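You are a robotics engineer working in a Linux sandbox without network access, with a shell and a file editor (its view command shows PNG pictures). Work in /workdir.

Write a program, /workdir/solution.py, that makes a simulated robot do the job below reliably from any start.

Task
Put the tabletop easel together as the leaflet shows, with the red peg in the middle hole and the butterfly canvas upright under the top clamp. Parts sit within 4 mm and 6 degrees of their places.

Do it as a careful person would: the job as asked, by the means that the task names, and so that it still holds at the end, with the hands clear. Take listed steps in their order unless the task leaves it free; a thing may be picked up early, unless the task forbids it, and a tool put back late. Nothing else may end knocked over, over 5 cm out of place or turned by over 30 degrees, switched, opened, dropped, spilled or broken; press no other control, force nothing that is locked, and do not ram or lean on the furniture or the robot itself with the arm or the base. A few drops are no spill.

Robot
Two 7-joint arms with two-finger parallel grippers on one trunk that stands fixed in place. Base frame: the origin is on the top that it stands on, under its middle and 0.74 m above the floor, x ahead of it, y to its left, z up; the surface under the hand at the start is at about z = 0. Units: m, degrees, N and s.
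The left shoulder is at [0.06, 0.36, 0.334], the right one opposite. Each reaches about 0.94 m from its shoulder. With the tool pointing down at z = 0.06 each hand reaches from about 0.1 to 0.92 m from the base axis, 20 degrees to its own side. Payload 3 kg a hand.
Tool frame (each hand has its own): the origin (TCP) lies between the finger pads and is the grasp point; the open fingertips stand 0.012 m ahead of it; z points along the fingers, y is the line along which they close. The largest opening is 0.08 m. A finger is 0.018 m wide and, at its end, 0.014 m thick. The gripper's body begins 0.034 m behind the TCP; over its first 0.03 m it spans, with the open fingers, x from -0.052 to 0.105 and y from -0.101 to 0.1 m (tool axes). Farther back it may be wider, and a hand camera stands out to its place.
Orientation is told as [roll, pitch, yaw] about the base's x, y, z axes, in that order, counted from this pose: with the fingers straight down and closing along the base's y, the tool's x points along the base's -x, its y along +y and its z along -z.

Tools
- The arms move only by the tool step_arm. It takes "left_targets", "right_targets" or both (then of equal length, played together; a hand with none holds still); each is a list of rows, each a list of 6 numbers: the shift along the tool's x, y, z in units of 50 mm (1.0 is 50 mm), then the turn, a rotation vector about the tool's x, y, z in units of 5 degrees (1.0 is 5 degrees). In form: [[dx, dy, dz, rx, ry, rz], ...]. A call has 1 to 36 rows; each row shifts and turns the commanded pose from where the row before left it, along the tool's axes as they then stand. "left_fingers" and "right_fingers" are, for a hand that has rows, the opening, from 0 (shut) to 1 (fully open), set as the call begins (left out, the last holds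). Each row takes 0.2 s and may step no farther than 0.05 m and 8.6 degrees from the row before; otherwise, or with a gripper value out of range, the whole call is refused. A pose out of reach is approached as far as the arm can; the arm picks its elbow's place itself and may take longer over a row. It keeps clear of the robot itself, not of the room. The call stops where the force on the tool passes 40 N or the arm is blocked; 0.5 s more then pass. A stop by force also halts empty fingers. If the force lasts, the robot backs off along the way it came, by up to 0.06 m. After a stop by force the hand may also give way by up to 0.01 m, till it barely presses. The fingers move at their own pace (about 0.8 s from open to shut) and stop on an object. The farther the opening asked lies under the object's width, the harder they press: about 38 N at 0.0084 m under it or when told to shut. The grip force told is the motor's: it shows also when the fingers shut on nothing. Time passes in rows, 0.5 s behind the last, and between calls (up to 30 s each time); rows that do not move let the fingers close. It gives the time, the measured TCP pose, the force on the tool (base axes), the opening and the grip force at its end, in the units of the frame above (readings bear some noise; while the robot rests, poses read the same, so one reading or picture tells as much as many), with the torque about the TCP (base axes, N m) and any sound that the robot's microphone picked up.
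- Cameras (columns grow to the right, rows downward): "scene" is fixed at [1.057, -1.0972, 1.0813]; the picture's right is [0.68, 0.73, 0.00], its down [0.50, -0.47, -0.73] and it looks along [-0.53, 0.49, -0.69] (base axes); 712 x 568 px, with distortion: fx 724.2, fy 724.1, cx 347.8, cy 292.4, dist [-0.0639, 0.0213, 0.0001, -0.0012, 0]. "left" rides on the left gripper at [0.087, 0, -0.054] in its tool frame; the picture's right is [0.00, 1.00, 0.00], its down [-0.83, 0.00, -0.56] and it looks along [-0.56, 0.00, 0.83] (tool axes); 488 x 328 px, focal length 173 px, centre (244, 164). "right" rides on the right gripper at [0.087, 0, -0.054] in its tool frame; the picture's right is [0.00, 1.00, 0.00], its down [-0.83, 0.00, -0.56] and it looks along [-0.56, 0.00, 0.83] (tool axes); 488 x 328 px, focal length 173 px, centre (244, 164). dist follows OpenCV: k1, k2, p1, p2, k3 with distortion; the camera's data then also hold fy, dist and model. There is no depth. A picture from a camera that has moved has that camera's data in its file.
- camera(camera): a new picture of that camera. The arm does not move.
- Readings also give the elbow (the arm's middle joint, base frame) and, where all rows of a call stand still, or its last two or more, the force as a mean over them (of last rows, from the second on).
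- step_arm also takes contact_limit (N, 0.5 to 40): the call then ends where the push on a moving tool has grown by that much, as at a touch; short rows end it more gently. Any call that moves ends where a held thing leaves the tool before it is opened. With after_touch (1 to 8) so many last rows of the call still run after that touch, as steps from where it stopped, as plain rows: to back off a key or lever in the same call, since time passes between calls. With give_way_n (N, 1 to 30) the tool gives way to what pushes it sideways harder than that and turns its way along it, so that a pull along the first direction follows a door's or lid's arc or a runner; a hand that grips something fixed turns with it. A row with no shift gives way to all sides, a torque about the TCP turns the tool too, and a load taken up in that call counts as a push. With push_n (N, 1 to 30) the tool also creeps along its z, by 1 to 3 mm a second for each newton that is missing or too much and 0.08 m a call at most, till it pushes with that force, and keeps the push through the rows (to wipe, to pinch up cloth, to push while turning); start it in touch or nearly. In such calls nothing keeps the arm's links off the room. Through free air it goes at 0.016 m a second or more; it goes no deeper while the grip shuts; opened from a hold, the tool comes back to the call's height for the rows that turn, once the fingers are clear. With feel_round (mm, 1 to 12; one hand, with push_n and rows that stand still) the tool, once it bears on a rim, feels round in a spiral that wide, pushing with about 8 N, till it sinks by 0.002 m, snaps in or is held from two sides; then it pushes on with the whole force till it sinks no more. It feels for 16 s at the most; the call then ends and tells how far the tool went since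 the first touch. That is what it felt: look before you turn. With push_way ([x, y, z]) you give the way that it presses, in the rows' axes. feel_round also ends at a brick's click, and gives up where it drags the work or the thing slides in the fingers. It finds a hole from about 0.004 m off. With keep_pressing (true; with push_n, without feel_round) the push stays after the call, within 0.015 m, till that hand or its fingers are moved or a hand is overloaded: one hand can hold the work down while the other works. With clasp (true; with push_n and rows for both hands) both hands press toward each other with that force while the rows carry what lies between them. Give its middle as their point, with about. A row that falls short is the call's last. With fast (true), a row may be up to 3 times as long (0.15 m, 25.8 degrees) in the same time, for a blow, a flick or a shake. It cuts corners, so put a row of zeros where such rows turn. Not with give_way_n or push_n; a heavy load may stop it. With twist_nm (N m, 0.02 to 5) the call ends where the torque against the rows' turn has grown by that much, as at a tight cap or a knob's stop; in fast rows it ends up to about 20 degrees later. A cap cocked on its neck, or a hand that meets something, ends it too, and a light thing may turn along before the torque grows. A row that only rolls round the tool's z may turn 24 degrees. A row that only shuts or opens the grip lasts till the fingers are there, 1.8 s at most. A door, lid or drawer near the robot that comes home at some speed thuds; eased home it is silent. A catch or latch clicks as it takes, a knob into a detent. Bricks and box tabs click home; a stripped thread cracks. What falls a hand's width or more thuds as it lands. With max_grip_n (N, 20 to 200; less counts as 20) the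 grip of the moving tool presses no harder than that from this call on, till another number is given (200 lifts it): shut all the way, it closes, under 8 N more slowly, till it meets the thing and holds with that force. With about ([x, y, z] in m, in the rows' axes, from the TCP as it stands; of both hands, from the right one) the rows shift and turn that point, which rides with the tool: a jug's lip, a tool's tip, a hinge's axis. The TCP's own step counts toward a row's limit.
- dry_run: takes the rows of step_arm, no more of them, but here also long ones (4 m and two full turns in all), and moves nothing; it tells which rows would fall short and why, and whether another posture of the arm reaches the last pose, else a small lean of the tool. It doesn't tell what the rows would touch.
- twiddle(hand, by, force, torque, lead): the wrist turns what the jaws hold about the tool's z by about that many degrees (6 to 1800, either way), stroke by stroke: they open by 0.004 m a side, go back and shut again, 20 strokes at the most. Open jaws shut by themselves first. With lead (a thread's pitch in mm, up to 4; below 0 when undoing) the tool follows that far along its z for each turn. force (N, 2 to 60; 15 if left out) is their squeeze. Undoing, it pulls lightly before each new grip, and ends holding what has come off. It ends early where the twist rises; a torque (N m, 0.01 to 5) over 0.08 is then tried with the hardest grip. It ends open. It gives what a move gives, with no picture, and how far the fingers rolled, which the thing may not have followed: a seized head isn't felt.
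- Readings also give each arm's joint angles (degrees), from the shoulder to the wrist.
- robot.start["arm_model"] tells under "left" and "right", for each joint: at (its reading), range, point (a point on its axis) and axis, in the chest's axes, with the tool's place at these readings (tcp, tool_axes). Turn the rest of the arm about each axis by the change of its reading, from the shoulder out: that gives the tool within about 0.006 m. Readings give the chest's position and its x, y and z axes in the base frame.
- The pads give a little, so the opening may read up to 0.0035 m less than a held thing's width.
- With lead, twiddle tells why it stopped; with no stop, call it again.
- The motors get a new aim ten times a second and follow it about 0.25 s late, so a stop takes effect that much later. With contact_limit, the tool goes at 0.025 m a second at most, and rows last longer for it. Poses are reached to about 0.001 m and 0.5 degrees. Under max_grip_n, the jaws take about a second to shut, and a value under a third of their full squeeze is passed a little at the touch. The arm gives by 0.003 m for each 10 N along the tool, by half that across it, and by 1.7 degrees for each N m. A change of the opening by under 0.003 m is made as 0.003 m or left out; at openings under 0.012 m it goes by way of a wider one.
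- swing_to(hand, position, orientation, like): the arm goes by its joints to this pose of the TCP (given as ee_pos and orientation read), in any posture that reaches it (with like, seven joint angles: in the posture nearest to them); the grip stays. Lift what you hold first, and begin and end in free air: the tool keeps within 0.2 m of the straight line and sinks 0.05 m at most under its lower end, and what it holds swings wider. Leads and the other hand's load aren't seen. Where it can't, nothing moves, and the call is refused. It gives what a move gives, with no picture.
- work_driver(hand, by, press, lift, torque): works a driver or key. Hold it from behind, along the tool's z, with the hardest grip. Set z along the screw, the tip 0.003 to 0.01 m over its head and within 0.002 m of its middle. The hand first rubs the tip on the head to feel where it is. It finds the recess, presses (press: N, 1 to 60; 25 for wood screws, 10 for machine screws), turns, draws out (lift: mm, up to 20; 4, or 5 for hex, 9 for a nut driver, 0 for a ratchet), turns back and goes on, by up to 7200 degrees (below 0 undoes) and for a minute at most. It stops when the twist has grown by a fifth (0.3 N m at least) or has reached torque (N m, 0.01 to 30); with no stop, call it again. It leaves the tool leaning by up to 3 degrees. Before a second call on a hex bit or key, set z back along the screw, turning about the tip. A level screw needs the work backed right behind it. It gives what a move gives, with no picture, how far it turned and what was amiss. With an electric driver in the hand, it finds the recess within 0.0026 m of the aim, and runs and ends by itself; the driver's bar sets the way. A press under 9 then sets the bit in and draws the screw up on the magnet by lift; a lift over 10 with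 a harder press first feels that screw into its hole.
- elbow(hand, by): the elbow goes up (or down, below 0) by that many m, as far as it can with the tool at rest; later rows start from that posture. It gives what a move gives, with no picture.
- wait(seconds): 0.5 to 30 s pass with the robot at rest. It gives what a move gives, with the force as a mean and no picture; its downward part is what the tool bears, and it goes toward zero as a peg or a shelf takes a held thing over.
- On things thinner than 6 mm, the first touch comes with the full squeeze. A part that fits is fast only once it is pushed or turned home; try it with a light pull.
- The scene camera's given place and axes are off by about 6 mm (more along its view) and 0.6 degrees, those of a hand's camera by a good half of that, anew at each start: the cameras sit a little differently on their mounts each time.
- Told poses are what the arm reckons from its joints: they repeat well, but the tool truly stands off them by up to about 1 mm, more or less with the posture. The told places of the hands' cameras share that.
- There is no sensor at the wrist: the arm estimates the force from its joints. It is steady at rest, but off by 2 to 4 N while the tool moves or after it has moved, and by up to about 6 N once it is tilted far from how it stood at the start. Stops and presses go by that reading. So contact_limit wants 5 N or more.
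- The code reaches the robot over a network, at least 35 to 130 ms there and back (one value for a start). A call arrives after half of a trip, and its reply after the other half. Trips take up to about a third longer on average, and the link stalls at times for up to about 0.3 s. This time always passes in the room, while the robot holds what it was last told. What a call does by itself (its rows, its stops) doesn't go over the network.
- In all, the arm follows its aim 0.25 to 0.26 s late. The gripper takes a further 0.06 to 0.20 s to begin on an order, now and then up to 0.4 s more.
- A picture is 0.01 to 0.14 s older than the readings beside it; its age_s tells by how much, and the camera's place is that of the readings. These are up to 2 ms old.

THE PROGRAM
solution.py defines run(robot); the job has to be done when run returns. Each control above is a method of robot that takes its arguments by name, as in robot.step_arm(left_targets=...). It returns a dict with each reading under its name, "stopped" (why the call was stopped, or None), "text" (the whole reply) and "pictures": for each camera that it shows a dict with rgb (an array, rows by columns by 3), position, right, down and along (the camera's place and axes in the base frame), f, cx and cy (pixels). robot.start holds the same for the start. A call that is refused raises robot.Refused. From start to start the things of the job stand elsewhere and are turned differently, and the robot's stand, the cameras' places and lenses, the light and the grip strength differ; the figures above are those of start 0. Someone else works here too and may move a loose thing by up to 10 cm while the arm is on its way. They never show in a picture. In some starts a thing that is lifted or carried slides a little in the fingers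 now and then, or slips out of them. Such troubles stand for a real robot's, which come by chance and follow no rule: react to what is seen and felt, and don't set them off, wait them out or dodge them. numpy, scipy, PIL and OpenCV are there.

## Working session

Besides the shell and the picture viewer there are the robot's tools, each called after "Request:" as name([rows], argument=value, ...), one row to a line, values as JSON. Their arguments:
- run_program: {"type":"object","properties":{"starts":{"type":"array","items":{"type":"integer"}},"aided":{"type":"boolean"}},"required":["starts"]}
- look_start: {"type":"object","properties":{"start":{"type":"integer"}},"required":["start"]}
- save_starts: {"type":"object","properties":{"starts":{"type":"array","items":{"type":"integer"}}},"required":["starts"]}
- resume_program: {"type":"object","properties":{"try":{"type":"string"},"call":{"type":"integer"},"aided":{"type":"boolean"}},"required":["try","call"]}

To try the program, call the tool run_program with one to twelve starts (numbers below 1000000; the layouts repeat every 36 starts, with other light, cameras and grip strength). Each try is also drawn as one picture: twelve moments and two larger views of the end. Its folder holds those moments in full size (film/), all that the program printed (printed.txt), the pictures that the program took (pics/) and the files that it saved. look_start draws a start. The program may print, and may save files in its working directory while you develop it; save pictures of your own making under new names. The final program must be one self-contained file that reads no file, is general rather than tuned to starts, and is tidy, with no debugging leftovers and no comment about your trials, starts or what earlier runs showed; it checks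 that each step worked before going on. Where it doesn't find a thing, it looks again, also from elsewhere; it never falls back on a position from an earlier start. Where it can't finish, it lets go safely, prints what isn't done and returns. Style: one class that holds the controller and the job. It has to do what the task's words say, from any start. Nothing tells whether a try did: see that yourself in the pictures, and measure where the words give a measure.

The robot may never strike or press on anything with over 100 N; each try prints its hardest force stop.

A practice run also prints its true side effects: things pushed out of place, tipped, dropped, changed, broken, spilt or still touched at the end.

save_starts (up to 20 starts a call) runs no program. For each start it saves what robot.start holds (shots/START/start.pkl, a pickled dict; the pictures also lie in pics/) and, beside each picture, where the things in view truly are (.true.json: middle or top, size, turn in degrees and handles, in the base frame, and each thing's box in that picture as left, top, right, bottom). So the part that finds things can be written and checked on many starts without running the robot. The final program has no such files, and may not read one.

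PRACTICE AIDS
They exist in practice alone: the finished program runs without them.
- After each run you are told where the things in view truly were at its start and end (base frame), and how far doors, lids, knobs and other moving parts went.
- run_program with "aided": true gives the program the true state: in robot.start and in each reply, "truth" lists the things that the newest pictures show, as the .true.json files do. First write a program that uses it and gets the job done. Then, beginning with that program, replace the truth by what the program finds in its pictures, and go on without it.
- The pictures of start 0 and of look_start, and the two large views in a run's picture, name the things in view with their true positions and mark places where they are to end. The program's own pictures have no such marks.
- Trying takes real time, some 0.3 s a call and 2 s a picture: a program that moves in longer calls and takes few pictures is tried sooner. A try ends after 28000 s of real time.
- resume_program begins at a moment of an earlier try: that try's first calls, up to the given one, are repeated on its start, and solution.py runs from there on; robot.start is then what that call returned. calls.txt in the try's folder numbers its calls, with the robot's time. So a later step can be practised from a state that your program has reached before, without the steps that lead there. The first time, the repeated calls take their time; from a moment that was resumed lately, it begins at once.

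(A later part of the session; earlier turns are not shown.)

```bash
cd /workdir; sed -n 500,745p dev/core.py
```

```text
        keep[keep] = ~self.hidden(np.r_[boxes, view['hand']], (points + 0.25 * normals.sum(1))[keep], eye)
        return edges[keep]

    def match(self, view, name, pose, edges, reach):
        """For each edge point the nearest clear edge in the picture: its pixel, outward normal and weight, and the glare there."""
        points = apply(pose, edges[:, 0])
        pixels = self.project(view, points)[0]
        along = self.project(view, points + np.cross(edges[:, 1], edges[:, 2]) @ pose[:3, :3].T)[0] - pixels
        along /= norm(along, axis=1, keepdims=True) + 1e-9
        across, steps = along[:, ::-1] * (1, -1), np.arange(-reach - 1, reach + 1.1, 0.5)
        outward = self.project(view, points + (edges[:, 1] + edges[:, 2]) @ pose[:3, :3].T)[0] - pixels
        across *= np.where((across * outward).sum(1, keepdims=True) < 0, -1, 1)
        line = pixels[:, None] + steps[:, None] * across[:, None]
        profile = sum(self.colours(view, line + k * along[:, None]) for k in (-1, 0, 1)) / 3
        contrast = 200 * norm(profile[:, 3:-1] - profile[:, 1:-3], axis=2) / (profile[:, 2:-2].mean(2) + 60)
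        slope = norm(profile[:, 2:] ** 1.5 - profile[:, :-2] ** 1.5, axis=2)
        left, middle, right, steps = slope[:, :-2], slope[:, 1:-1], slope[:, 2:], steps[2:-2]
        merit = ((middle >= left) & (middle > right)) * np.minimum(contrast, 25) * np.exp(-1.4 * (steps / reach) ** 2)
        if name == 'peg':
            # The glossy head mirrors things, so on it only a step from red to another colour counts.
            red = profile @ (1, -2, 1) / (profile.sum(2) + 20)
            beyond = np.pad(red, ((0, 0), (0, 2)), 'edge')[:, 6:]
            merit *= (edges[:, :1, 1] > 0) | (beyond < np.minimum(red[:, :-4] - 0.03, 0.07))
        pick = np.arange(len(points)), merit.argmax(1)
        shift = steps[pick[1]] + 0.25 * (left - right)[pick] / np.minimum((left - 2 * middle + right)[pick], -1e-6)
        weight = np.clip((contrast[pick] - 4) / 12, 0, 1) * (merit[pick] > 0)
        return pixels + (shift * (weight > 0))[:, None] * across, across, weight, (profile[..., 0] > 246).mean(1)

    def fit(self, views, groups, reaches=(6, 4, 2.5, 1.5), calibrate=False):
        """Fits things to the edges in the pictures, and with calibrate also the camera's seat on the hand.

        A group moves as one: it is a dict of guessed poses, a frame, and its slack in that frame.
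        Returns the poses and their support, the share of the visible edges that the pictures bear out.
        """
        poses = {name: pose for group in groups for name, pose in group[0].items()}
        slack = np.concatenate([group[2] for group in groups] + [(4, 4, 8, 1, 1, 1) if calibrate else [1e-4] * 6])
        state, mount = np.zeros(len(slack)), self.mount
        for reach in reaches:
            boxes = np.concatenate([pose @ SHAPES[name] for name, pose in {**self.poses, **poses}.items()
                                    if name != 'board' or name in poses])
            pairs = []
            for k, (members, frame, _) in enumerate(groups):
                for name, view in itertools.product(members, views):
                    edges = self.visible(view, name, poses[name], boxes)
                    if len(edges):
                        pairs.append((slice(6 * k, 6 * k + 6), frame, name, view, edges[:, 0],
                                      *self.match(view, name, poses[name], edges, reach)))
            for _ in range(3):
                matrix, vector = np.diag(slack ** -2.0), -state / slack ** 2
                for own, frame, name, view, points, found, across, weight, _ in pairs:
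                    pixels, local, _ = self.project(view, apply(poses[name], points))
                    error = ((found - pixels) * across).sum(1)
                    pull = np.c_[across, -(across * local[:, :2]).sum(1) / local[:, 2]] * view['f'] / local[:, 2:]
                    to_frame = inv(frame) @ view['tool'] @ self.mount
                    push, lever = pull @ to_frame[:3, :3].T, apply(to_frame, local) - state[own][:3]
                    jacobian = np.zeros((len(points), len(state)))
                    jacobian[:, own] = np.c_[push, np.radians(np.cross(lever, push))]
                    jacobian[:, -6:] = -np.c_[pull, np.radians(np.cross(local, pull))]
                    trust = weight / (1 + (4 * error / reach) ** 2)
                    # Blur makes a thing look a little fatter or thinner; that must not count as distance.
                    swell = trust @ jacobian / (trust.sum() + 1)
                    matrix += jacobian.T @ (trust[:, None] * (jacobian - swell))
                    vector += (jacobian - swell).T @ (trust * error)
                state += np.linalg.solve(matrix, vector)
                if calibrate:
                    self.mount = mount @ twist(state[-6:])
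                for k, (members, frame, _) in enumerate(groups):
                    for name, pose in members.items():
                        poses[name] = frame @ twist(state[6 * k:6 * k + 6]) @ inv(frame) @ pose
        borne, count = 0, 10
        for _, _, name, view, points, found, across, weight, glare in pairs:
            error = ((found - self.project(view, apply(poses[name], points))[0]) * across).sum(1)
            error -= np.clip(weight @ error / (weight.sum() + 5), -1, 1)
            # Edges that run in a rare direction count for more, as they alone tell a shift along the others.
            rarity = (((across @ across[::len(across) // 100 + 1].T) ** 8).mean(1) + 0.002) ** -0.5
            merit = weight * np.exp(-0.5 * (error / 0.6) ** 2)
            borne += len(points) * np.average(merit, weights=rarity)
            count += len(points) * np.average(1 - 0.6 * glare * (1 - merit), weights=rarity)
        return poses, borne / count

    def refit(self, views, members, frame, slack, shifts):
        """The best fit of a group from guesses that are shifted in its frame."""
        groups = [({name: guess @ inv(frame) @ pose for name, pose in members.items()}, guess, slack)
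                  for guess in (frame @ twist(shift) for shift in shifts)]
        return max((self.fit(views, [group]) for group in groups), key=lambda option: option[1])

    @staticmethod
    def lying(name, pose, give=0):
        """The group for a thing that lies on the table, with at least so much give in its height and tilt."""
        height, tilt = {'ledge': (4, 8), 'clamp': (4, 8), 'canvas': (2, 2), 'peg': (0.3, 0.2)}.get(name, (1, 0.2))
        tilt = tilt if name == 'peg' else max(tilt, give / 2)
        return {name: pose}, move(*apply(pose, MIDDLES[name])), (10, 10, max(height, give), tilt, tilt, 8)

    def neighbours(self, name):
        """The boxes of things that a part cannot overlap. A big part may have shoved the loose ones aside."""
        others = ['foot', 'leaflet'] + list(STEPS[max(len(self.built), 1):]) * (name not in ('mast', 'canvas'))
        return np.concatenate([TABLE] + [self.poses[other] @ SHAPES[other] for other in others if other in self.poses.keys() - {name}])

    def sweep(self, views, name, rest, area, count, cell=2.5):
        """The places and headings in the area where the outline of a thing's top fits the pictures best."""
        points, normals = apply(rest, self.edges[name][:, 0]), self.edges[name][:, 1:] @ rest[:3, :3].T
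        rim = (normals[:, :, 2].min(1) < 0.01) & (normals[:, :, 2].max(1) > 0.01)
        rim &= points[:, 2] < 1 if name == 'leaflet' else ~self.hidden(rest @ SHAPES[name], points + 0.25 * normals.sum(1), 1e4 * Z)
        pick = np.flatnonzero(rim)[::rim.sum() // 90 + 1]
        points, inward = points[pick], np.angle(-normals[pick].sum(1) @ (1, 1j, 0))
        # Wood may look lighter or darker than the table: with its angle doubled, an edge counts the same either way.
        fold = 1 if name in TINTS else 2
        levels, pad = np.round(points[:, 2] / 4) * 4, int(norm(points[:, :2], axis=1).max() / cell) + 2
        xs, ys = (np.arange(area[i] - pad * cell, area[i + 1] + pad * cell, cell) for i in (0, 2))
        floor, slopes = np.stack(np.meshgrid(xs, ys, [0], indexing='ij'), -1).reshape(-1, 3), {}
        taken = self.hidden(self.neighbours(name), floor + max(levels.min() - 17, 0) * Z, 1e5 * Z).reshape(len(xs), -1)
        free = 1 - cv2.dilate(taken.astype(np.uint8), np.ones((3, 3)))
        for level in np.unique(levels):
            total = seen = 0
            for view in views:
                pixels, local, inside = self.project(view, floor + level * Z)
                image = self.colours(view, pixels.reshape(len(xs), -1, 2)) @ np.float32(TINTS.get(name, WOOD)).T
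                slope = np.array(np.gradient(np.atleast_3d(cv2.GaussianBlur(image, (0, 0), 0.8)), axis=(0, 1)))
                weight = (inside & (pixels[:, 1] < 280)) * (300 / np.maximum(norm(local, axis=1), 100)) ** 4
                weight = np.float32(weight).reshape(len(xs), -1, 1)
                total = total + weight * slope / (norm(slope, axis=(0, 3))[..., None] + 6)
                seen = seen + weight
            slope = (total[0] + 1j * total[1]) / (seen + 0.05)
            slope = free * (slope ** fold).sum(2) / (norm(slope, axis=2) + 1e-6) ** (fold - 1)
            slopes[level] = [cv2.GaussianBlur(np.float32(part), (0, 0), 0.8) for part in (slope.real, slope.imag)]
        rows, columns, found = len(xs) - 2 * pad, len(ys) - 2 * pad, []
        for yaw in np.arange(0, 360, np.clip(200 / pad, 2.5, 15)):
            spin, score = turn('z', yaw)[:2, :2].T, np.zeros((rows, columns), np.float32)
            cells = np.round(points[:, :2] @ spin / cell).astype(int) + pad
            for (i, j), normal, level in zip(cells, np.complex64(np.exp(1j * fold * (inward + np.radians(yaw)))), levels):
                for share, slope in zip((normal.real, normal.imag), slopes[level]):
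                    score += share * slope[i:i + rows, j:j + columns]
            for _ in range(2):
                i, j = np.unravel_index(score.argmax(), score.shape)
                found.append((score[i, j], xs[i + pad], ys[j + pad], yaw))
                score[max(i - 6, 0):i + 7, max(j - 6, 0):j + 7] = -1e3
        best, half = [], 45 if name in TWINS and np.abs(rest[2, :3]).max() > 0.999 else 180
        for _, x, y, yaw in sorted(found, reverse=True):
            if all(np.hypot(x - u, y - v) > 12 or abs((yaw - w + half) % (2 * half) - half) > 25 for u, v, w in best):
                best.append((x, y, yaw))
                if len(best) == count:
                    break
        return [move(x, y) @ turn('z', yaw) @ rest for x, y, yaw in best]

    def marks(self, views, name, pose):
        """From 0 to 1, how well the colours fit: the mast's dark holes, or the upright butterfly's spots and wings."""
        if name not in ('mast', 'canvas'):
            return 1.0
        shares = []
        for view in views:
            eye = apply(inv(pose), (view['tool'] @ self.mount)[:3, 3])
            if name == 'mast':
                points = [(0, 8 * np.sign(eye[1]), z + beside) for beside in (0, 12) for z in HOLES]
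            else:
                points = [(side * x, -8.5, z) for x, z in ((23.5, 81), (32.5, 90), (30, 56)) for side in (-1, 1)]
            pixels, _, inside = self.project(view, apply(pose, points))
            red, green, blue = self.colours(view, pixels[None])[0].T
            if inside.all() and name == 'mast':
                shares.append(np.mean(red[:3] < 0.7 * red[3:]))
            elif inside.all() and eye[1] < -0.2 * norm(eye):
                shares.append(np.mean([red[:2] > 1.4 * blue[:2], blue[2:4] > 1.15 * green[2:4],
                                       green[4:] > np.maximum(1.2 * red, 0.87 * blue)[4:]]))
        return max(shares, default=0.4 if name == 'canvas' else 0.0)

    def falls(self, name):
        poses = [(turn('xy', spin) @ inv(move(*MIDDLES[name])), height) for *spin, height in FALLS[name]]
        return [move(z=height - apply(pose, self.edges[name][:, 0])[:, 2].min()) @ pose for pose, height in poses]

    def search(self, views, name, rests, area=TABLE_TOP, give=0):
        """Finds a part in its berth or in an area, resting in one of these ways, and tells whether it did."""
        def rated(poses, support):
            free = self.gaps(poses[name] @ SHAPES[name], self.neighbours(name)).min() > -5
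            return max(((free * support * (0.6 + 0.4 * self.marks(views, name, twin)), twin)
                        for twin in poses[name] @ TWINS.get(name, [move()])), key=lambda option: option[0])

        guesses = [self.poses.pop(name)] if name in self.poses else []
        if not views:
            return False
        guesses += [guess for rest in rests for guess in self.sweep(views, name, rest, area, 6)]
        if name in BERTHS:
            guesses += [self.poses['board'] @ turn('z', spin) @ BERTHS[name] @ RESTS[name] for spin in (0, 180)]
        options = sorted((rated(*self.fit(views, [self.lying(name, guess, give)], (4, 3, 2, 1.5))) for guess in guesses),
                         key=lambda option: -option[0])
        for _, pose in options[:4] if name in ('ledge', 'clamp') or give else ():
            members, frame, slack = self.lying(name, pose, give)
            tilts = [(0, 0, 0, tilt.real, tilt.imag, 0) for tilt in 1.25 * slack[3] * np.exp(2j * np.pi * np.arange(6) / 6)]
            options.append(rated(*self.refit(views, members, frame, slack, tilts)))
        support, pose = max(options, key=lambda option: option[0])
        self.probe(f'found {support:.2f}')
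        self.poses.update({name: pose} if support > 0.4 else {})
        if name == 'canvas':
            self.butterfly_seen = self.marks(views, name, pose) > 0.6
        return support > 0.4

    def look_round(self, outlooks, rise=0):
        """A view from each outlook that can be reached, raised by at least so much and out of the way of things."""
        views = []
        for place, heading, pitch in outlooks:
            lowest = move(*place) @ turn('yz', (pitch, heading)) @ DOWN @ move(*-LENS)
            poses = np.array([move(z=height) @ lowest for height in range(rise, 200, 30)])
            for pose in poses[self.hand_gaps(poses, self.obstacles()) > 30][:1]:
                with contextlib.suppress(RuntimeError):
                    self.travel(pose)
                    views.append(self.look())
        return views

    def survey(self, rise):
        """Looks over the table from six sides, finds what is there and measures how the camera sits."""
        self.poses = {}
        views = self.look_round(OUTLOOKS, rise)
        if len(views) < 4:
            return False
        groups = [self.lying(name, self.sweep(views, name, RESTS[name], TABLE_TOP, 1)[0]) for name in ('board', 'foot')]
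        self.poses.update(self.fit(views, groups, (8, 6, 4, 3, 2, 1.5), calibrate=True)[0])
        # Only the leaflet's lower edge is matched, which may be off lengthwise: so it is taken to be longer.
        self.poses['leaflet'] = self.sweep(views, 'leaflet', RESTS['leaflet'], TABLE_BACK, 1)[0] @ np.diag([1.7, 1, 1, 1])
        for name in ('canvas', 'mast', 'ledge', 'clamp', 'peg'):
            self.search(views, name, [RESTS[name]])
        groups = [self.lying(name, pose) for name, pose in self.poses.items() if name != 'leaflet']
        poses, support = self.fit(views, groups, (2, 1.5), calibrate=True)
        self.poses.update(poses)
        self.probe(f'survey {support:.2f}')
        # The board's outline is the same both ways round, but the parts in their berths tell which it is.
        if sum(apply(inv(poses['board']) @ poses[name], MIDDLES[name]) @ BERTHS[name][:3, 3] for name in BERTHS if name in poses) < 0:
            self.poses['board'] = poses['board'] @ turn('z', 180)
        return support > 0.45

    # ---- Planning

    @staticmethod
    def grips(name):
        """Ways to hold a part: a cost, the tool's pose in the part's frame, and the width held."""
        if name == 'foot':
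            return [(abs(tilt - 10) / 60, SOCKET @ pointing((0, 0, -17), -Z, ahead, tilt), 56 if ahead[1] else 40)
                    for ahead in (X, -X, Y, -Y) for tilt in (-30, -12, 0, 12, 30, 45)]
        if name == 'mast':
            return [(abs(tilt - 52) / 10 + abs(z - 276) / 20 + high / 3, pointing(z * Z + high * up, -up, -Z, tilt), 24 if up[1] else 16)
                    for up in (X, -X, Y, -Y) for z in (276, 280, 262) for tilt in (52, 45, 35) for high in (2, 7.5)]
        if name == 'peg':
            return [(abs(tilt + 20) / 5 + height - 9, pointing((0, -16, height), -Z, -Y, tilt), 17)
                    for tilt in (-25, -20, -15) for height in (9, 9.8)]
        if name == 'ledge':
            return [(abs(tilt - 45) / 10 + abs(x - 62) / 10 + (z - 17) / 3, pointing((side * x, -19.9, z), -Z, -side * X, tilt), 32.2)
                    for side in (-1, 1) for x in (56, 62, 68, 74) for tilt in (45, 38, 30) for z in (17, 20)]
        if name == 'canvas':
            return [(abs(tilt - 42) / 10 + (18 - inset) / 8, pointing((side * (65 - inset), 0, 131 - inset), -Z, -side * X, tilt), 17)
```

```bash
cd /workdir; cat dev/job.py
```

```text
    # ---- Keeping track

    def find(self, name, rise=0):
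        """Looks for a part from above, round the hand and then over the whole table, and takes a closer look at it."""
        def round_about(x, y, height, corners):
            return [((np.clip(x, 200 + height / 2, 480) + u * height, y + v * height, height), -200 * v, 15) for u, v in corners]

        self.jaws(80)
        searches = round_about(*self.tool[:2, 3], 330, ((-0.1, 0.33), (0.1, -0.33))), OUTLOOKS[3:], OUTLOOKS[:3], OUTLOOKS
        # Something near the hand may only look like the part, so after repeated failures the whole table comes first.
        for outlooks in searches[::-1] if self.fumbles % 3 == 2 else searches:
            if self.search(self.look_round(outlooks, rise), name, self.falls(name), give=12):
                x, y, z = apply(self.poses[name], MIDDLES[name])
                views = self.look_round(round_about(x, y, 200 + z, ((-0.3, -0.3), (0.3, -0.3), (0.3, 0.3), (-0.3, 0.3))), rise)
                if self.search(views, name, self.falls(name), (x - 110, x + 110, y - 110, y + 110), 12):
                    return
        raise LookupError(f'the {name} is not to be found')

    def flat(self, name):
        return name == 'canvas' and abs(self.poses[name][2, 1]) > 0.8

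    def see_butterfly(self):
        """Tells whether it is known which way up the butterfly is. If need be, it looks at both faces of the canvas."""
        for heading, side in itertools.product((-90, 90, 0), (-1, 1)):
            if self.butterfly_seen or self.flat('canvas'):
                break
            views = self.look_round([(apply(self.poses['canvas'], (0, 110 * side, 65)) + 180 * Z, heading, 15)])
            self.poses['canvas'] = max(self.poses['canvas'] @ TWINS['canvas'], key=lambda twin: self.marks(views, 'canvas', twin))
            self.butterfly_seen = self.marks(views, 'canvas', self.poses['canvas']) > 0.6
        return self.butterfly_seen

    def find_easel(self):
        """Looks for the foot from over the mast's height; what is built on it goes with it."""
        foot = self.poses['foot']
        self.find('foot', 130)
        self.poses.update({part: self.poses['foot'] @ inv(foot) @ self.poses[part] for part in self.built[1:]})
        self.easel_lost = False

    def measure_load(self, view):
        """Measures how the held part sits in the fingers, where it may have slid or swung."""
        name, load = self.held, {self.held: self.tool @ self.in_hand}
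        if name == 'peg':
            poses, support = self.fit([view], [(load, self.tool @ move(z=9), (0.8, 1.5, 3, 0.2, 0.5, 0.2))], (8, 5, 3, 2, 1.5))
            # The bright wood behind it eats into the dark head's far edge, so it seems deeper in the fingers than it is.
            poses[name] = move(*0.7 * self.tool[:3, 2]) @ poses[name]
        else:
            poses, support = self.fit([view], [(load, self.tool, (1, 1, 1, 0.5, 1, 0.5))], (4, 3, 2.5, 2, 1.5, 1.5))
            downs = -(self.pickup[0] @ inv(self.in_hand))[2, :3], -self.tool[2, :3]
            shifts = {(far * x, 0, far * z, 0, pitch, 0) for far in range(0, 43, 6) for x, _, z in downs for pitch in range(-42, 43, 7)}
            slid, better = self.refit([view], load, self.tool, (3, 1, 3, 1, 6, 1), shifts)
            self.probe(f'load {support:.2f} {better:.2f}')
            if better > support + min(0.02 + 0.01 * norm(untwist(inv(self.tool) @ slid[name] @ inv(self.in_hand))), 0.12):
                poses, support = slid, better
        self.probe(f'slid {untwist(inv(self.tool) @ poses[name] @ inv(self.in_hand))} {support:.2f}')
        if support < SEEN:
            raise RuntimeError(f'the {name} has shifted in the fingers')
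        self.poses.update(poses)
        self.in_hand = inv(self.tool) @ poses[name]

    def measure_easel(self, view):
        """Measures where the easel stands and how its mast leans, and tells whether it is still about there."""
        foot, slack = self.poses['foot'], (4, 4, 0.5, 0.1, 0.1, 2)
        level = move(*foot[:2, 3]) @ turn('z', bearing(foot))
        easel = {'foot': level}
        easel.update({part: level @ PLACES['mast'][1] @ SAG @ inv(self.poses['mast']) @ self.poses[part] for part in self.built[1:]})
        poses, support = self.fit([view], [(easel, level, slack)])
        if support < 0.6 or self.misses:
            shifts = [(x, y, 0, 0, 0, yaw) for x in (0, -7, 7) for y in (0, -7, 7, 14) for yaw in (0, -4, 4)]
            shifted, better = self.refit([view], easel, level, slack, shifts)
            if better > support + 0.06:
                poses, support = shifted, better
        self.easel_lost = support < SEEN + 0.07
        if not self.easel_lost:
            self.poses.update(poses)
            if 'mast' in easel:
                upper, socket = {part: poses[part] for part in self.built[1:]}, poses['foot'] @ SOCKET @ move(z=-20)
                self.poses.update(self.fit([view], [(upper, socket, (0.1, 0.1, 0.1, 1, 1, 1))])[0])
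        return not self.easel_lost

    def measure_part(self, view, name):
        """Looks for a part at its place: its pose, whether it is seen, and its error as a share of what is allowed."""
        host, place = PLACES[name]
        goal = self.poses[host] @ place
        slack = {'mast': (0.3, 0.3, 0.5, 1, 1, 1), 'peg': (0.5, 3, 0.5, 1, 0.1, 1),
                 'canvas': (4, 2, 0.5, 1, 0.3, 1.5)}.get(name, (0.5, 0.5, 2, 1, 1, 1))
        sideways = range(-36, 37, 9) if name == 'canvas' else [0]
        poses, support = self.refit([view], {name: goal}, goal, slack, [(x, 0, 0, 0, 0, 0) for x in sideways])
        off = inv(goal) @ poses[name]
        error = max(norm(apply(off, MIDDLES[name]) - MIDDLES[name]) / 4, norm(untwist(off)[3:]) / 6)
        self.probe(f'misplacement {name} {error:.2f} {support:.2f}')
        return poses[name], support > SEEN, error

    def front_views(self):
        """Views of the whole easel from in front of it, taken one by one as they are wanted."""
        for side in (-110, 0):
            x, y, _ = self.poses['foot'][:3, :3] @ (side, -230, 0)
            yield from self.look_round([(self.poses['foot'][:3, 3] + (x, y, 330), np.degrees(np.arctan2(-y, -x)), -15)])

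    # ---- The job

    def pick_up(self, name):
        """Takes a part so that it can go into its place. If it lies badly for that, things are rearranged first."""
        for _ in range(8):
            self.target = name
            for part in STEPS[len(self.built):]:
                if part not in self.poses:
                    self.find(part)
            plan = (name != 'canvas' or self.see_butterfly()) and self.plan_grasp(name, self.grips(name), self.plan_placing)
            if plan:
                return self.take(name, *plan)
            if not self.rearrange(name):
                break
        raise RuntimeError(f'the {name} lies where it cannot be gripped')

    def rearrange(self, name):
        """Sets a part down better or, if it cannot be lifted, moves a neighbour out of the way."""
        if self.shift(name) or (self.flat(name) and (self.stand_up() or self.drag())):
            return True
        return any(self.shift(part) for part in self.hindrances(name))

    def shift(self, name):
        """Moves a part to a free spot, and tells whether there was a way to take it."""
        plan = self.plan_grasp(name, self.holds(name), self.plan_parking)
        if plan:
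            self.take(name, *plan)
            self.park(name)
        return bool(plan)

    def drag(self):
        """Drags the flat canvas some way under two fingertips, and tells whether there was a way to try it."""
        plan = self.plan_dragging()
        if not plan:
            return False
        (above, start, *_, end), posture = plan
        self.jaws(70)
        self.travel(above, posture)
        self.slide(start, 4, touch=7)
        way = self.line(self.aim, self.aim @ inv(start) @ end, 1.7, 1)
        self.follow([self.aim] * 6 + way, push_n=6, push_way=(-self.aim[2, :3]).tolist())
        self.slide(move(z=HOVER) @ self.tool)
        self.find('canvas')
        return True

    def stand_up(self):
        """Takes the flat canvas between both hands and stands it on its edge, and tells whether there was a way to try it."""
        plan = self.plan_clasping()
        if not plan:
            return False
        path, hands = plan
        try:
            for hand, (side, grip, posture) in reversed(hands.items()):
                self.use(hand)
                self.jaws(0)
                self.travel(move(z=HOVER) @ path[0] @ move(x=10 * side) @ grip, posture)
            for hand, (side, grip, _) in hands.items():
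                self.use(hand)
                beside = path[0] @ move(x=10 * side) @ grip
                if self.slide(beside, 4, touch=7) and self.tool[2, 3] > beside[2, 3] + 3:
                    raise RuntimeError('the fingers met something beside the canvas')
                self.slide(path[0] @ move(x=1.5 * side) @ grip, 2)
            self.clasp(path, hands)
        finally:
            for hand, (side, *_) in hands.items():
                self.use(hand)
                self.slide(move(*12 * side * path[1][:3, 0]) @ self.aim, 4)
            self.make_way()
        self.find('canvas')
        return True

    def clasp(self, path, hands):
        """Carries the canvas along the hinge's path. Rocking the hands against each other lets it swing down upright."""
        start, lifted, over, down = path
        steps = [(frame, 0) for frame in [start] * 9 + self.line(start, lifted, 5) + self.line(lifted, over, 8)]
        steps += [(over, min(11, (80 - k) / 3) * np.sin(k * np.pi / 8)) for k in range(80)]
        steps += [(frame, 0) for frame in self.line(over, down, 3)]
        rows = {f'{hand}_targets': self.rows([frame @ turn('x', side * angle) @ move(*-grip[:3, 3]) @ grip for frame, angle in steps])
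                for hand, (side, grip, _) in hands.items()}
        span = norm(hands['left'][1][:3, 3] - hands['right'][1][:3, 3])
        for k in range(0, len(steps) - 1, 10):
            stopped = self.step(**{key: value[k:k + 10] for key, value in rows.items()}, clasp=True, push_n=4,
                                about=(inv(hands['right'][1])[:3, 3] / 1000).tolist())['stopped']
            gap = 1000 * norm(np.subtract(self.reply['left_ee_pos'], self.reply['right_ee_pos']))
            self.probe(f'clasp {gap - span:.1f} {self.reply["left_wrist_force"]} {self.reply["right_wrist_force"]}')
            if stopped or abs(gap - span) > 10:
                raise RuntimeError('the canvas was lost between the hands')

    def park(self, name):
        options = list(self.parkings(name, inv(self.in_hand), self.held_width, 40))
        if not options:
            return self.put_back()
        _, tool, posture = next((option for option in options if self.handy(name, option[1] @ self.in_hand)), options[0])
        self.travel(move(z=25) @ tool, posture)
        self.set_down(35)
        self.find(name)

    def take(self, name, grip, slant, width, opening, posture):
        """Grips a part and lifts it, looking again on the way down in case it has been moved."""
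        self.target = name
        self.jaws(opening)
        self.travel(self.backed(self.poses[name] @ grip @ slant, HOVER), posture)
        views, group = [], self.lying(name, self.poses[name], 0 if name == 'peg' else 2)
        for distance in (25, 0, None):
            views.append(self.look())
            poses = self.fit(views, [group], (6, 4, 2.5, 1.5, 1.5))[0]
            shift = norm(apply(poses[name], MIDDLES[name]) - apply(self.poses[name], MIDDLES[name]))
            if self.fit(views[-1:], [(poses, group[1], [0.2] * 6)], (1.5,))[1] < SEEN or shift > (4 if views[1:] else 8):
                raise RuntimeError(f'the {name} is not where it was')
            self.poses.update(poses)
            if distance is not None and self.slide(self.backed(self.poses[name] @ grip @ slant, distance), 4, touch=7):
                raise RuntimeError(f'the fingers met something on their way to the {name}')
        self.pickup = self.poses[name] @ grip @ slant @ inv(grip), posture
        off = untwist(inv(self.pickup[0] @ grip) @ self.tool) * (1, 0, 1, 0, 1, 0)
        self.close_on(name, width, inv(grip @ twist(off)))
        if self.slide(move(z=20 if name == 'foot' else HOVER) @ self.aim, 10):
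            raise RuntimeError(f'the {name} does not come free')

    def close_on(self, name, width, in_hand):
        self.jaws(0)
        if not -4.5 < self.opening - width < 2.5:
            raise RuntimeError(f'the fingers did not close on the {name}')
        self.held, self.held_width, self.in_hand = name, self.opening, in_hand

    def let_go(self, retreat):
        if self.held:
            self.poses[self.held], self.held = self.tool @ self.in_hand, None
        self.jaws(self.opening + 14)
        self.slide(retreat, 10)

    def withdraw(self):
        """Opens the empty hand and draws it away from whatever it may touch."""
        self.let_go(self.backed(self.aim, np.clip(250 - self.aim[2, 3], 0, HOVER)))

    def set_down(self, depth):
        """Lowers the hand by so much or until its load bears, and lets go."""
        goal = move(z=-depth) @ self.aim
        if self.slide(goal, 2, touch=5):
            self.slide(goal, 2, touch=8)
        self.let_go(self.backed(self.aim, HOVER))

    def put_back(self):
        tool, posture = self.pickup[0] @ inv(self.in_hand), self.pickup[1]
        self.travel(move(z=HOVER) @ tool, posture)
        self.slide(move(z=20) @ tool, 4, touch=8)
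        self.set_down(self.aim[2, 3] - tool[2, 3] + 1.5)

    def carry(self, pose, step, touch=None, about=(0, 0, 0)):
        """Moves the held part to a pose, and tells whether it was stopped."""
        return self.slide(pose @ inv(self.in_hand), step, touch, apply(self.in_hand, about))

    def held_point(self, frame, point=(0, 0, 0)):
        """Where a point of the held part is in a frame."""
        return apply(inv(frame) @ self.tool @ self.in_hand, point)

    def lower(self, goal, stages, seat=3.5, cants=(0, 0, 0)):
        """Lowers the held part along its axis, each stage to a height over the goal, and tells how high it ends.

        A touch within the seat ends it. Higher up the part may only stick, so it tries again, canted by each of these angles.
        """
        for height, step in stages:
            for attempt, cant in enumerate(cants):
                if cant:
                    level, middle = self.held_point(goal)[2], move(*apply(self.in_hand, (0, 0, 9)))
                    self.in_hand = middle @ turn('y', cant) @ inv(middle) @ self.in_hand
                    self.carry(goal @ move(z=level), 1)
                stopped = self.carry(goal @ move(z=height), step, 7 if attempt else 5)
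                self.probe(f'lower {height} {self.held_point(goal)} {stopped}')
                if not stopped or self.held_point(goal)[2] < seat:
                    break
            if stopped:
                break
        return self.held_point(goal)[2]

    def thread_on(self, goal, top):
        """Slides a collar over the mast's top and down to its seat. If it bears on the top, it is not pressed."""
        return (self.lower(goal, [(top - 8, 1.5)], cants=[0]) < top - 1.5
                and -7.5 < self.lower(goal, [(top - 12, 1.5), (5, 5), (-10, 1.5)], cants=(0, 0, 2.5, -5, 7.5, -10, 5)) < 4.5)

    def tip_in(self, goal, lean):
        """Sets the leaning mast's low corner into the socket, draws it into the socket's corner and rights it there."""
        corner, inset = (*lean * CORNER, 0), (6, 7.5, 4)[self.misses % 3]
        self.carry(self.leaning(goal, lean, LEAN, inset, 10), 1.5, 5)
        depth = SOCKET_DEPTH - self.held_point(goal, corner)[2] - 0.3
        self.probe(f'depth {depth:.1f}')
        # The arm gives as the corner is held back, which would lift it over the rim: so it is aimed deeper.
        self.carry(self.leaning(goal, lean, LEAN, inset - 9, depth + 2.5), 1.5)
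        self.carry(self.leaning(goal, lean, 0, inset - 9, depth + 0.5), 8, about=corner)
        height = SOCKET_DEPTH - depth - 10
        return (self.lower(self.leaning(goal, lean, 0, inset - 8, SOCKET_DEPTH), [(height, 1.5)]) < height + 3
                and abs(self.lower(self.leaning(goal, lean, 0, inset - 6.5, SOCKET_DEPTH), [(8, 4), (-9, 1.5)], 6)) < 6)

    def plug_in(self, goal, far_view):
        """Pushes the peg in. The easel gives way to a peg that misses the hole, so it has to be seen to stay put."""
        mast, slack = self.poses['mast'], (1.5, 3, 1.5, 0.1, 0.1, 0.1)
        self.poses.update(self.fit([far_view, self.look()], [({'mast': mast}, goal, slack)], (2.5, 2, 1.5, 1.5))[0])
        spiral = 0.5 * np.sqrt(self.misses) * np.exp(2.4j * self.misses)
        goal = self.poses['mast'] @ move(spiral.imag, 0, spiral.real) @ inv(mast) @ goal
        easel = {part: self.poses[part] for part in self.built}
        self.carry(goal @ move(y=-25), 4)
        for short in (13, 1):
            self.carry(goal @ move(y=-short), 1.5)
            poses, support = self.fit([self.look()], [(easel, goal, (1.5, 1.5, 1.5, 1, 1, 1))], (4, 2.5, 1.5))
            tip = self.held_point(poses['mast'] @ PLACES['peg'][1], (0, 20, 0))
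            self.probe(f'tip {tip} {support:.2f}')
            if support < SEEN or tip[1] < 20 - short - 3:
                return False
        return True

    def bring(self, name):
        """Carries the held part into sight of its place, and tells which of its goals it is bound for."""
        cost, index, posture = self.plan_placing(name, inv(self.in_hand), self.held_width)
        if np.isinf(cost):
            raise RuntimeError(f'the {name} cannot reach its place as it is held')
        self.travel(self.approach(name, *self.goals(name)[index][1:], inv(self.in_hand))[0] @ inv(self.in_hand), posture)
        return index

    def stand_foot(self):
        """Stands the foot where the arm can reach all round it."""
        _, goal, _ = self.goals('foot')[self.bring('foot')]
        self.lower(goal, [(-4, 1.5)])
        self.let_go(self.aim @ move(z=-HOVER))
        poses, support = self.fit([self.look()], [({'foot': goal}, goal, (3, 3, 0.5, 0.2, 0.2, 2))])
        if support < SEEN:
            raise RuntimeError('the foot does not stand where it was put')
        self.poses.update(poses)

    def put(self, name):
        """Brings the held part to its place. It lets go only once the part is felt or seen to be home."""
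        index, view = self.bring(name), self.look()
        self.measure_load(view)
        if not self.measure_easel(view):
            raise RuntimeError('the easel is not where it was')
        _, goal, lean = self.goals(name)[index]
        entry = self.approach(name, goal, lean, inv(self.in_hand))[1]
        if self.carry(entry, 10, 8):
            raise RuntimeError(f'the {name} met something on its way')
        if name == 'mast':
            seated = self.tip_in(goal, lean)
        elif name == 'peg':
            seated = self.plug_in(goal, view)
        elif name == 'canvas':
            seated = -7.5 < self.lower(goal, [(-10, 1.5)]) < 4.5
        else:
            seated = self.thread_on(goal, MAST - PLACES[name][1][2, 3])
        if not (seated and self.release(name, goal)):
            axis = -goal[:3, 1] if name == 'peg' else goal[:3, 2]
            self.slide(move(*axis * (axis @ (entry - self.tool @ self.in_hand)[:3, 3] + 5)) @ self.aim, 4)
            raise RuntimeError(f'the {name} did not go into its place')

    def release(self, name, goal):
        """Lets go and looks whether the part sits in its place. If it sits badly, it takes hold of it again."""
        host, place = PLACES[name]
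        tool, posture, width, spin = self.aim, self.joints, self.held_width, inv(self.poses[host] @ place) @ goal
        self.let_go(tool @ move(z=-HOVER))
        self.poses[name] = goal
        for view in itertools.chain([self.look()], self.front_views()):
            self.measure_easel(view)
            pose, seen, error = self.measure_part(view, name)
            if seen and error < 0.8:
                self.poses[name] = pose if name in ('mast', 'canvas') else self.poses[host] @ place
                return True
        if not seen:
            raise RuntimeError(f'the {name} did not stay in its place')
        self.travel(tool @ move(z=-HOVER), posture)
        self.slide(tool, 4, touch=7)
        self.close_on(name, width, inv(self.tool) @ pose @ spin)
        return False

    def build(self, name):
        """Does one step of the leaflet, making good whatever goes wrong on the way."""
        self.target, self.misses, self.fumbles = name, 0, 0
        for _ in range(TRIES):
            try:
                if self.held and (self.held != name or self.misses % 2 == 0):
                    self.put_back()
                if not self.held:
                    if self.fumbles:
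                        self.withdraw()
                    if self.easel_lost:
                        self.find_easel()
                    self.pick_up(name)
                if name == 'foot':
                    self.stand_foot()
                else:
                    self.put(name)
                self.built.append(name)
                return
            except RuntimeError as trouble:
                print(f'Setback: {trouble}.')
                self.probe('entry')
                if self.held:
                    self.misses += 1
                else:
                    self.fumbles += 1
                    self.poses.pop(self.target, None)
        raise RuntimeError(f'the {name} would not go into its place')

    def inspect(self):
        """Steps back and looks at the finished easel: the parts that are not seen to be in their places."""
        doubtful = STEPS[1:]
        for view in self.front_views():
            self.measure_easel(view)
            verdicts = {name: self.measure_part(view, name) for name in doubtful}
            doubtful = [name for name, (pose, seen, error) in verdicts.items()
                        if not seen or error > 1 or (name == 'canvas' and self.marks([view], name, pose) < 0.6)]
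            if not doubtful:
                break
        return doubtful

    def probe(self, text):
        pass

    def make_way(self):
        """Parks the left arm. Should it not get there, the right arm keeps clear of it where it stands."""
        self.use('left')
        for _ in range(3):
            with contextlib.suppress(RuntimeError):
                self.travel(*PARKED)
                break
        self.use('right')

    def prepare(self):
        self.make_way()
        if not any(self.survey(rise) for rise in (0, 40, 80)):
            raise LookupError('the board and the foot are not to be found')

    def give_up(self):
        """Puts down what the hand holds, where it came from or else straight below, and takes the hand away."""
        for way in (self.put_back, lambda: self.set_down(self.tool[2, 3])):
            with contextlib.suppress(RuntimeError):
                if self.held:
                    way()
        with contextlib.suppress(RuntimeError):
            self.withdraw()

    def run(self):
        try:
            self.prepare()
            for name in STEPS[len(self.built):]:
                self.build(name)
        except (RuntimeError, LookupError) as trouble:
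            self.give_up()
            print(f'Stopped: {trouble}. Not in place: {", ".join(STEPS[len(self.built):])}.')
            return
        doubtful = self.inspect()
        print(f'Put together, but not seen to be in place: {", ".join(doubtful)}.' if doubtful else 'The easel is put together.')


def run(robot):
    Easel(robot).run()
```

```bash
cd /workdir; cat dev/n.sh dev/w.sh; ls runs | tail -5; grep -n "BEGIN\|Setback" runs/055_start116/notes.txt | head -40; cat runs/055_start116/printed.txt | head -30
```

```text
#!/bin/bash
# n.sh run pattern [count]
grep -E "$2" runs/$1/notes.txt | sed -E 's/ +/ /g; s/\[ /[/g; s/the force on the tool changed by as much as//; s/ q \[.*\]//; s/PROBE //' | cut -c1-130 | head -${3:-40}
#!/bin/bash
# w.sh run from to [exclude]
awk -F'[[ ]' -v a=$2 -v b=$3 '$2>=a && $2<=b' runs/$1/notes.txt | grep -vE "${4:-advance|BEGIN|route}" | sed -E 's/ +/ /g; s/\[ /[/g; s/the force on the tool changed by as much as//; s/ q \[.*\]//; s/PROBE //; s/row [0-9]+ : +was asked; the commanded pose now( l)?//' | cut -c1-140
055_start122
055_start123
055_start124
055_start125
055_start126
16:[17 pick_up foot] BEGIN
28:[27 stand_foot] BEGIN
40:[37 pick_up mast] BEGIN
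53:[49 put mast] BEGIN
81:[66 pick_up peg] BEGIN
93:[79 put peg] BEGIN
118:[96 pick_up ledge] BEGIN
128:[105 pick_up ledge] BEGIN
129:[105 find ledge] BEGIN
158:[131 put ledge] BEGIN
173:[144 pick_up ledge] BEGIN
193:[158 put ledge] BEGIN
208:[171 pick_up ledge] BEGIN
228:[185 put ledge] BEGIN
235:[188 put ledge] BEGIN
250:[201 pick_up ledge] BEGIN
278:[227 find ledge] BEGIN
303:[264 put ledge] BEGIN
339:[284 pick_up canvas] BEGIN
351:[295 put canvas] BEGIN
371:[307 pick_up clamp] BEGIN
383:[319 put clamp] BEGIN
408:[334 inspect] BEGIN
Setback: the ledge is not where it was.
Setback: the arm fell short on its way.
Setback: the ledge cannot reach its place as it is held.
Setback: the arm fell short on its way.
Setback: the ledge cannot reach its place as it is held.
The easel is put together.
built 6 cpu 234
```

```bash
cd /workdir; cat dev/log.py
```

```text
import pickle, time, traceback, sys, copy
np.set_printoptions(suppress=True, linewidth=200, precision=1)
DROPS, SALT = {}, 0
STATE = ('poses', 'built', 'held', 'in_hand', 'held_width', 'mount', 'aim', 'pickup', 'misses', 'fumbles', 'easel_lost', 'target', 'butterfly_seen')
class Proxy:
    def __init__(s, robot, start): s._r, s.start, s.n, s.last = robot, start, 0, start
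    def __getattr__(s, k):
        f = getattr(s._r, k)
        if k == 'Refused': return f
        def g(**a):
            s.n += 1; s.last = f(**a); return s.last
        return g
class Logged(Easel):
    def __init__(s, robot):
        s.L = []; s.notes = []; s.snaps = {}; s.reply = robot.start; s.stage = 'start'; s.t0 = time.process_time()
        super().__init__(robot)
    def note(s, *a):
        s.notes.append(f'[{s.robot.n} {s.stage}] ' + ' '.join(map(str, a)))
    def read(s, reply):
        old = s.reply; super().read(reply)
        if old is reply: return
        if reply.get('stopped'): s.note('STOP', reply['stopped'][:110].replace('stopped in ', '').replace('(right hand)', ''), reply[s.hand + '_wrist_force'], 'w', round(s.opening, 1), reply['right_finger_force'], 'at', s.tool[:3, 3].round(), 't', reply['clock'])
        t = reply.get('text', '')
        for line in t.split('\n'):
            if 'sound' in line.lower() or 'heard' in line.lower(): s.note('SOUND', line)
    def look(s):
        v = super().look(); got = s.robot.last
        v['id'] = len(s.L)
        s.L.append(dict(pic=got['pictures']['right'], truth=got.get('truth'), stage=s.stage, tool=s.tool, opening=s.opening, mount=s.mount, before=dict(s.poses), held=s.held, in_hand=s.in_hand, built=list(s.built), call=s.robot.n,
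                        read={k: x for k, x in s.reply.items() if k not in ('pictures', 'arm_model', 'truth')}))
        return v
    def fit(s, views, groups, *a, **k):
        poses, sup = super().fit(views, groups, *a, **k)
        if s.stage != 'survey' and not s.stage.startswith('search') and not s.stage.startswith('measure_load') and not s.quiet:
            s.L[views[-1]['id']].setdefault('after', {}).update(poses)
            s.note('fit v', [v['id'] for v in views], f'{sup:.2f}', *['+'.join(g[0]) + f' {untwist(inv(g[1]) @ poses[n] @ inv(g[0][n]) @ g[1])}' for g in groups for n in list(g[0])[:1]])
        return poses, sup
    quiet = False
    def refit(s, views, members, frame, *a, **k):
        s.quiet = True; poses, sup = super().refit(views, members, frame, *a, **k); s.quiet = False; n = list(members)[0]
        if not s.stage.startswith('measure_load'):
            s.L[views[-1]['id']].setdefault('after', {}).update(poses)
            s.note('refit v', [v['id'] for v in views], f'{sup:.2f}', '+'.join(members), untwist(inv(frame) @ poses[n] @ inv(members[n]) @ frame))
        return poses, sup
    drop_at = None; dice = None
    def close_on(s, name, *a):
        super().close_on(name, *a); s.drop_at = None
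        if s.dice is None: s.dice = np.random.default_rng([SALT, int(s.robot.start['pictures']['right']['rgb'].sum())]); s.dropped = set()
        if s.stage.startswith('take') and name not in s.dropped and s.dice.random() < DROPS.get(name, 0):
            s.drop_at = int(s.dice.integers(1, 5) if s.dice.random() < 0.4 else s.dice.integers(7, 75)); s.note('DROP planned', s.drop_at)
        s.dropped.add(name)
    def follow(s, poses, **o):
        if s.held and s.drop_at is not None and not o:
            k = s.drop_at
            if len(poses) > k:
                s.drop_at = None; poses = list(poses)
                if k: super().follow(poses[:k])
                s.note('DROP', s.held, apply(s.tool @ s.in_hand, MIDDLES[s.held]).round())
                super().follow(poses[k:k + 2], right_fingers=(s.opening + 6) / 80)
                return super().follow(poses[k + 2:] or poses[-1:], right_fingers=0)
            s.drop_at -= len(poses)
        return super().follow(poses, **o)
    def slide(s, goal, *a, **k):
        r = super().slide(goal, *a, **k)
        s.note('slide', 'err', untwist(inv(s.aim) @ s.tool), 'F', s.reply[s.hand + '_wrist_force'], 'w', round(s.opening, 1), 'q', s.joints.round().astype(int), 'STOPPED' if r else '')
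        return r
    def swing(s, pose, posture):
        r = super().swing(pose, posture)
        if not r: s.note('REFUSED', s.joints.round(), np.round(posture))
        elif np.abs(s.joints - posture).max() > 15: s.note('swing off', np.round(posture), s.joints.round())
        return r
    def route(s, a, b, obs):
        t = time.process_time(); r = super().route(a, b, obs)
        if len(r) > 2: s.note('route', s.held, np.round(s.rate(r, obs), 2).tolist(), s.forward(r)[0][:, :3, 3].round().astype(int).tolist(), round(time.process_time() - t, 1))
        return r
    def probe(s, text):
        s.note('PROBE', text)
        if text == 'entry': s.look()
    def plan_grasp(s, name, *a):
        t = time.process_time(); r = super().plan_grasp(name, *a); s.note('grip', a[1].__name__, *([untwist(r[0]).round(), untwist(r[1])[3:].round(), r[2], r[3], r[4].round()] if r else []), round(time.process_time() - t)); return r
    def rel(s):
        return {n: untwist(inv(s.poses[h] @ P) @ s.poses[n]) for n, (h, P) in PLACES.items() if n in s.built and n in s.poses and h in s.poses}
def _wrap(m):
    def f(s, *a, **k):
        old, s.stage = s.stage, m + (' ' + a[0] if a and isinstance(a[0], str) else '')
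        if m in ('pick_up', 'put', 'find', 'inspect', 'stand_foot'):
            s.snaps[s.robot.n] = copy.deepcopy({k: getattr(s, k) for k in STATE if hasattr(s, k)}); s.note('BEGIN')
        if m == 'measure_load': s.drop_at = None
        try: return getattr(Easel, m)(s, *a, **k)
        except (RuntimeError, LookupError) as e:
            if not hasattr(e, 'seen'):
                e.seen = 1; s.note('TROUBLE', e)
                if isinstance(e, (IndexError, KeyError)): print('BUG', traceback.format_exc()[-700:])
            raise
        finally:
            if m == 'measure_load' and s.held: s.L[-1].setdefault('after', {})[s.held] = s.poses[s.held]
            if m == 'survey': s.note('mount', untwist(s.mount).round(2))
            s.stage = old
    if hasattr(Easel, m): setattr(Logged, m, f)
for _m in ('survey', 'find', 'search', 'take', 'put', 'measure_load', 'release', 'inspect', 'stand_foot', 'put_back', 'pick_up', 'park', 'stand_up', 'drag', 'see_butterfly'): _wrap(_m)
def run(robot):
    import builtins; out = builtins.print; said = []
    def quiet(*a):
        if said.count(a) < 2 and len(said) < 14 or not str(a[0]).startswith('Setback'): out(*a)
        said.append(a)
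    globals()['print'] = quiet
    if RESUME:
        D = pickle.load(open(f'/workdir/runs/{RESUME[0]}/log.pkl', 'rb'))
        E = Logged(Proxy(robot, D['start'])); E.robot.n = RESUME[1]
        E.read(robot.start); E.use('right'); E.__dict__.update(D['snaps'][RESUME[1]]); E.prepare = lambda: None; E.butterfly_seen = D['snaps'][RESUME[1]].get('butterfly_seen', True); E.poses.pop('table', None)
    else:
        E = Logged(Proxy(robot, robot.start))
    try: E.run()
    except Exception: print(traceback.format_exc()[-600:])
    finally:
        pickle.dump(dict(L=E.L, poses=E.poses, mount=E.mount, snaps=E.snaps, start=E.robot.start), open('log.pkl', 'wb'))
        open('notes.txt', 'w').write('\n'.join(E.notes) + '\n')
        print('built', len(E.built), 'cpu', round(time.process_time() - E.t0))
```

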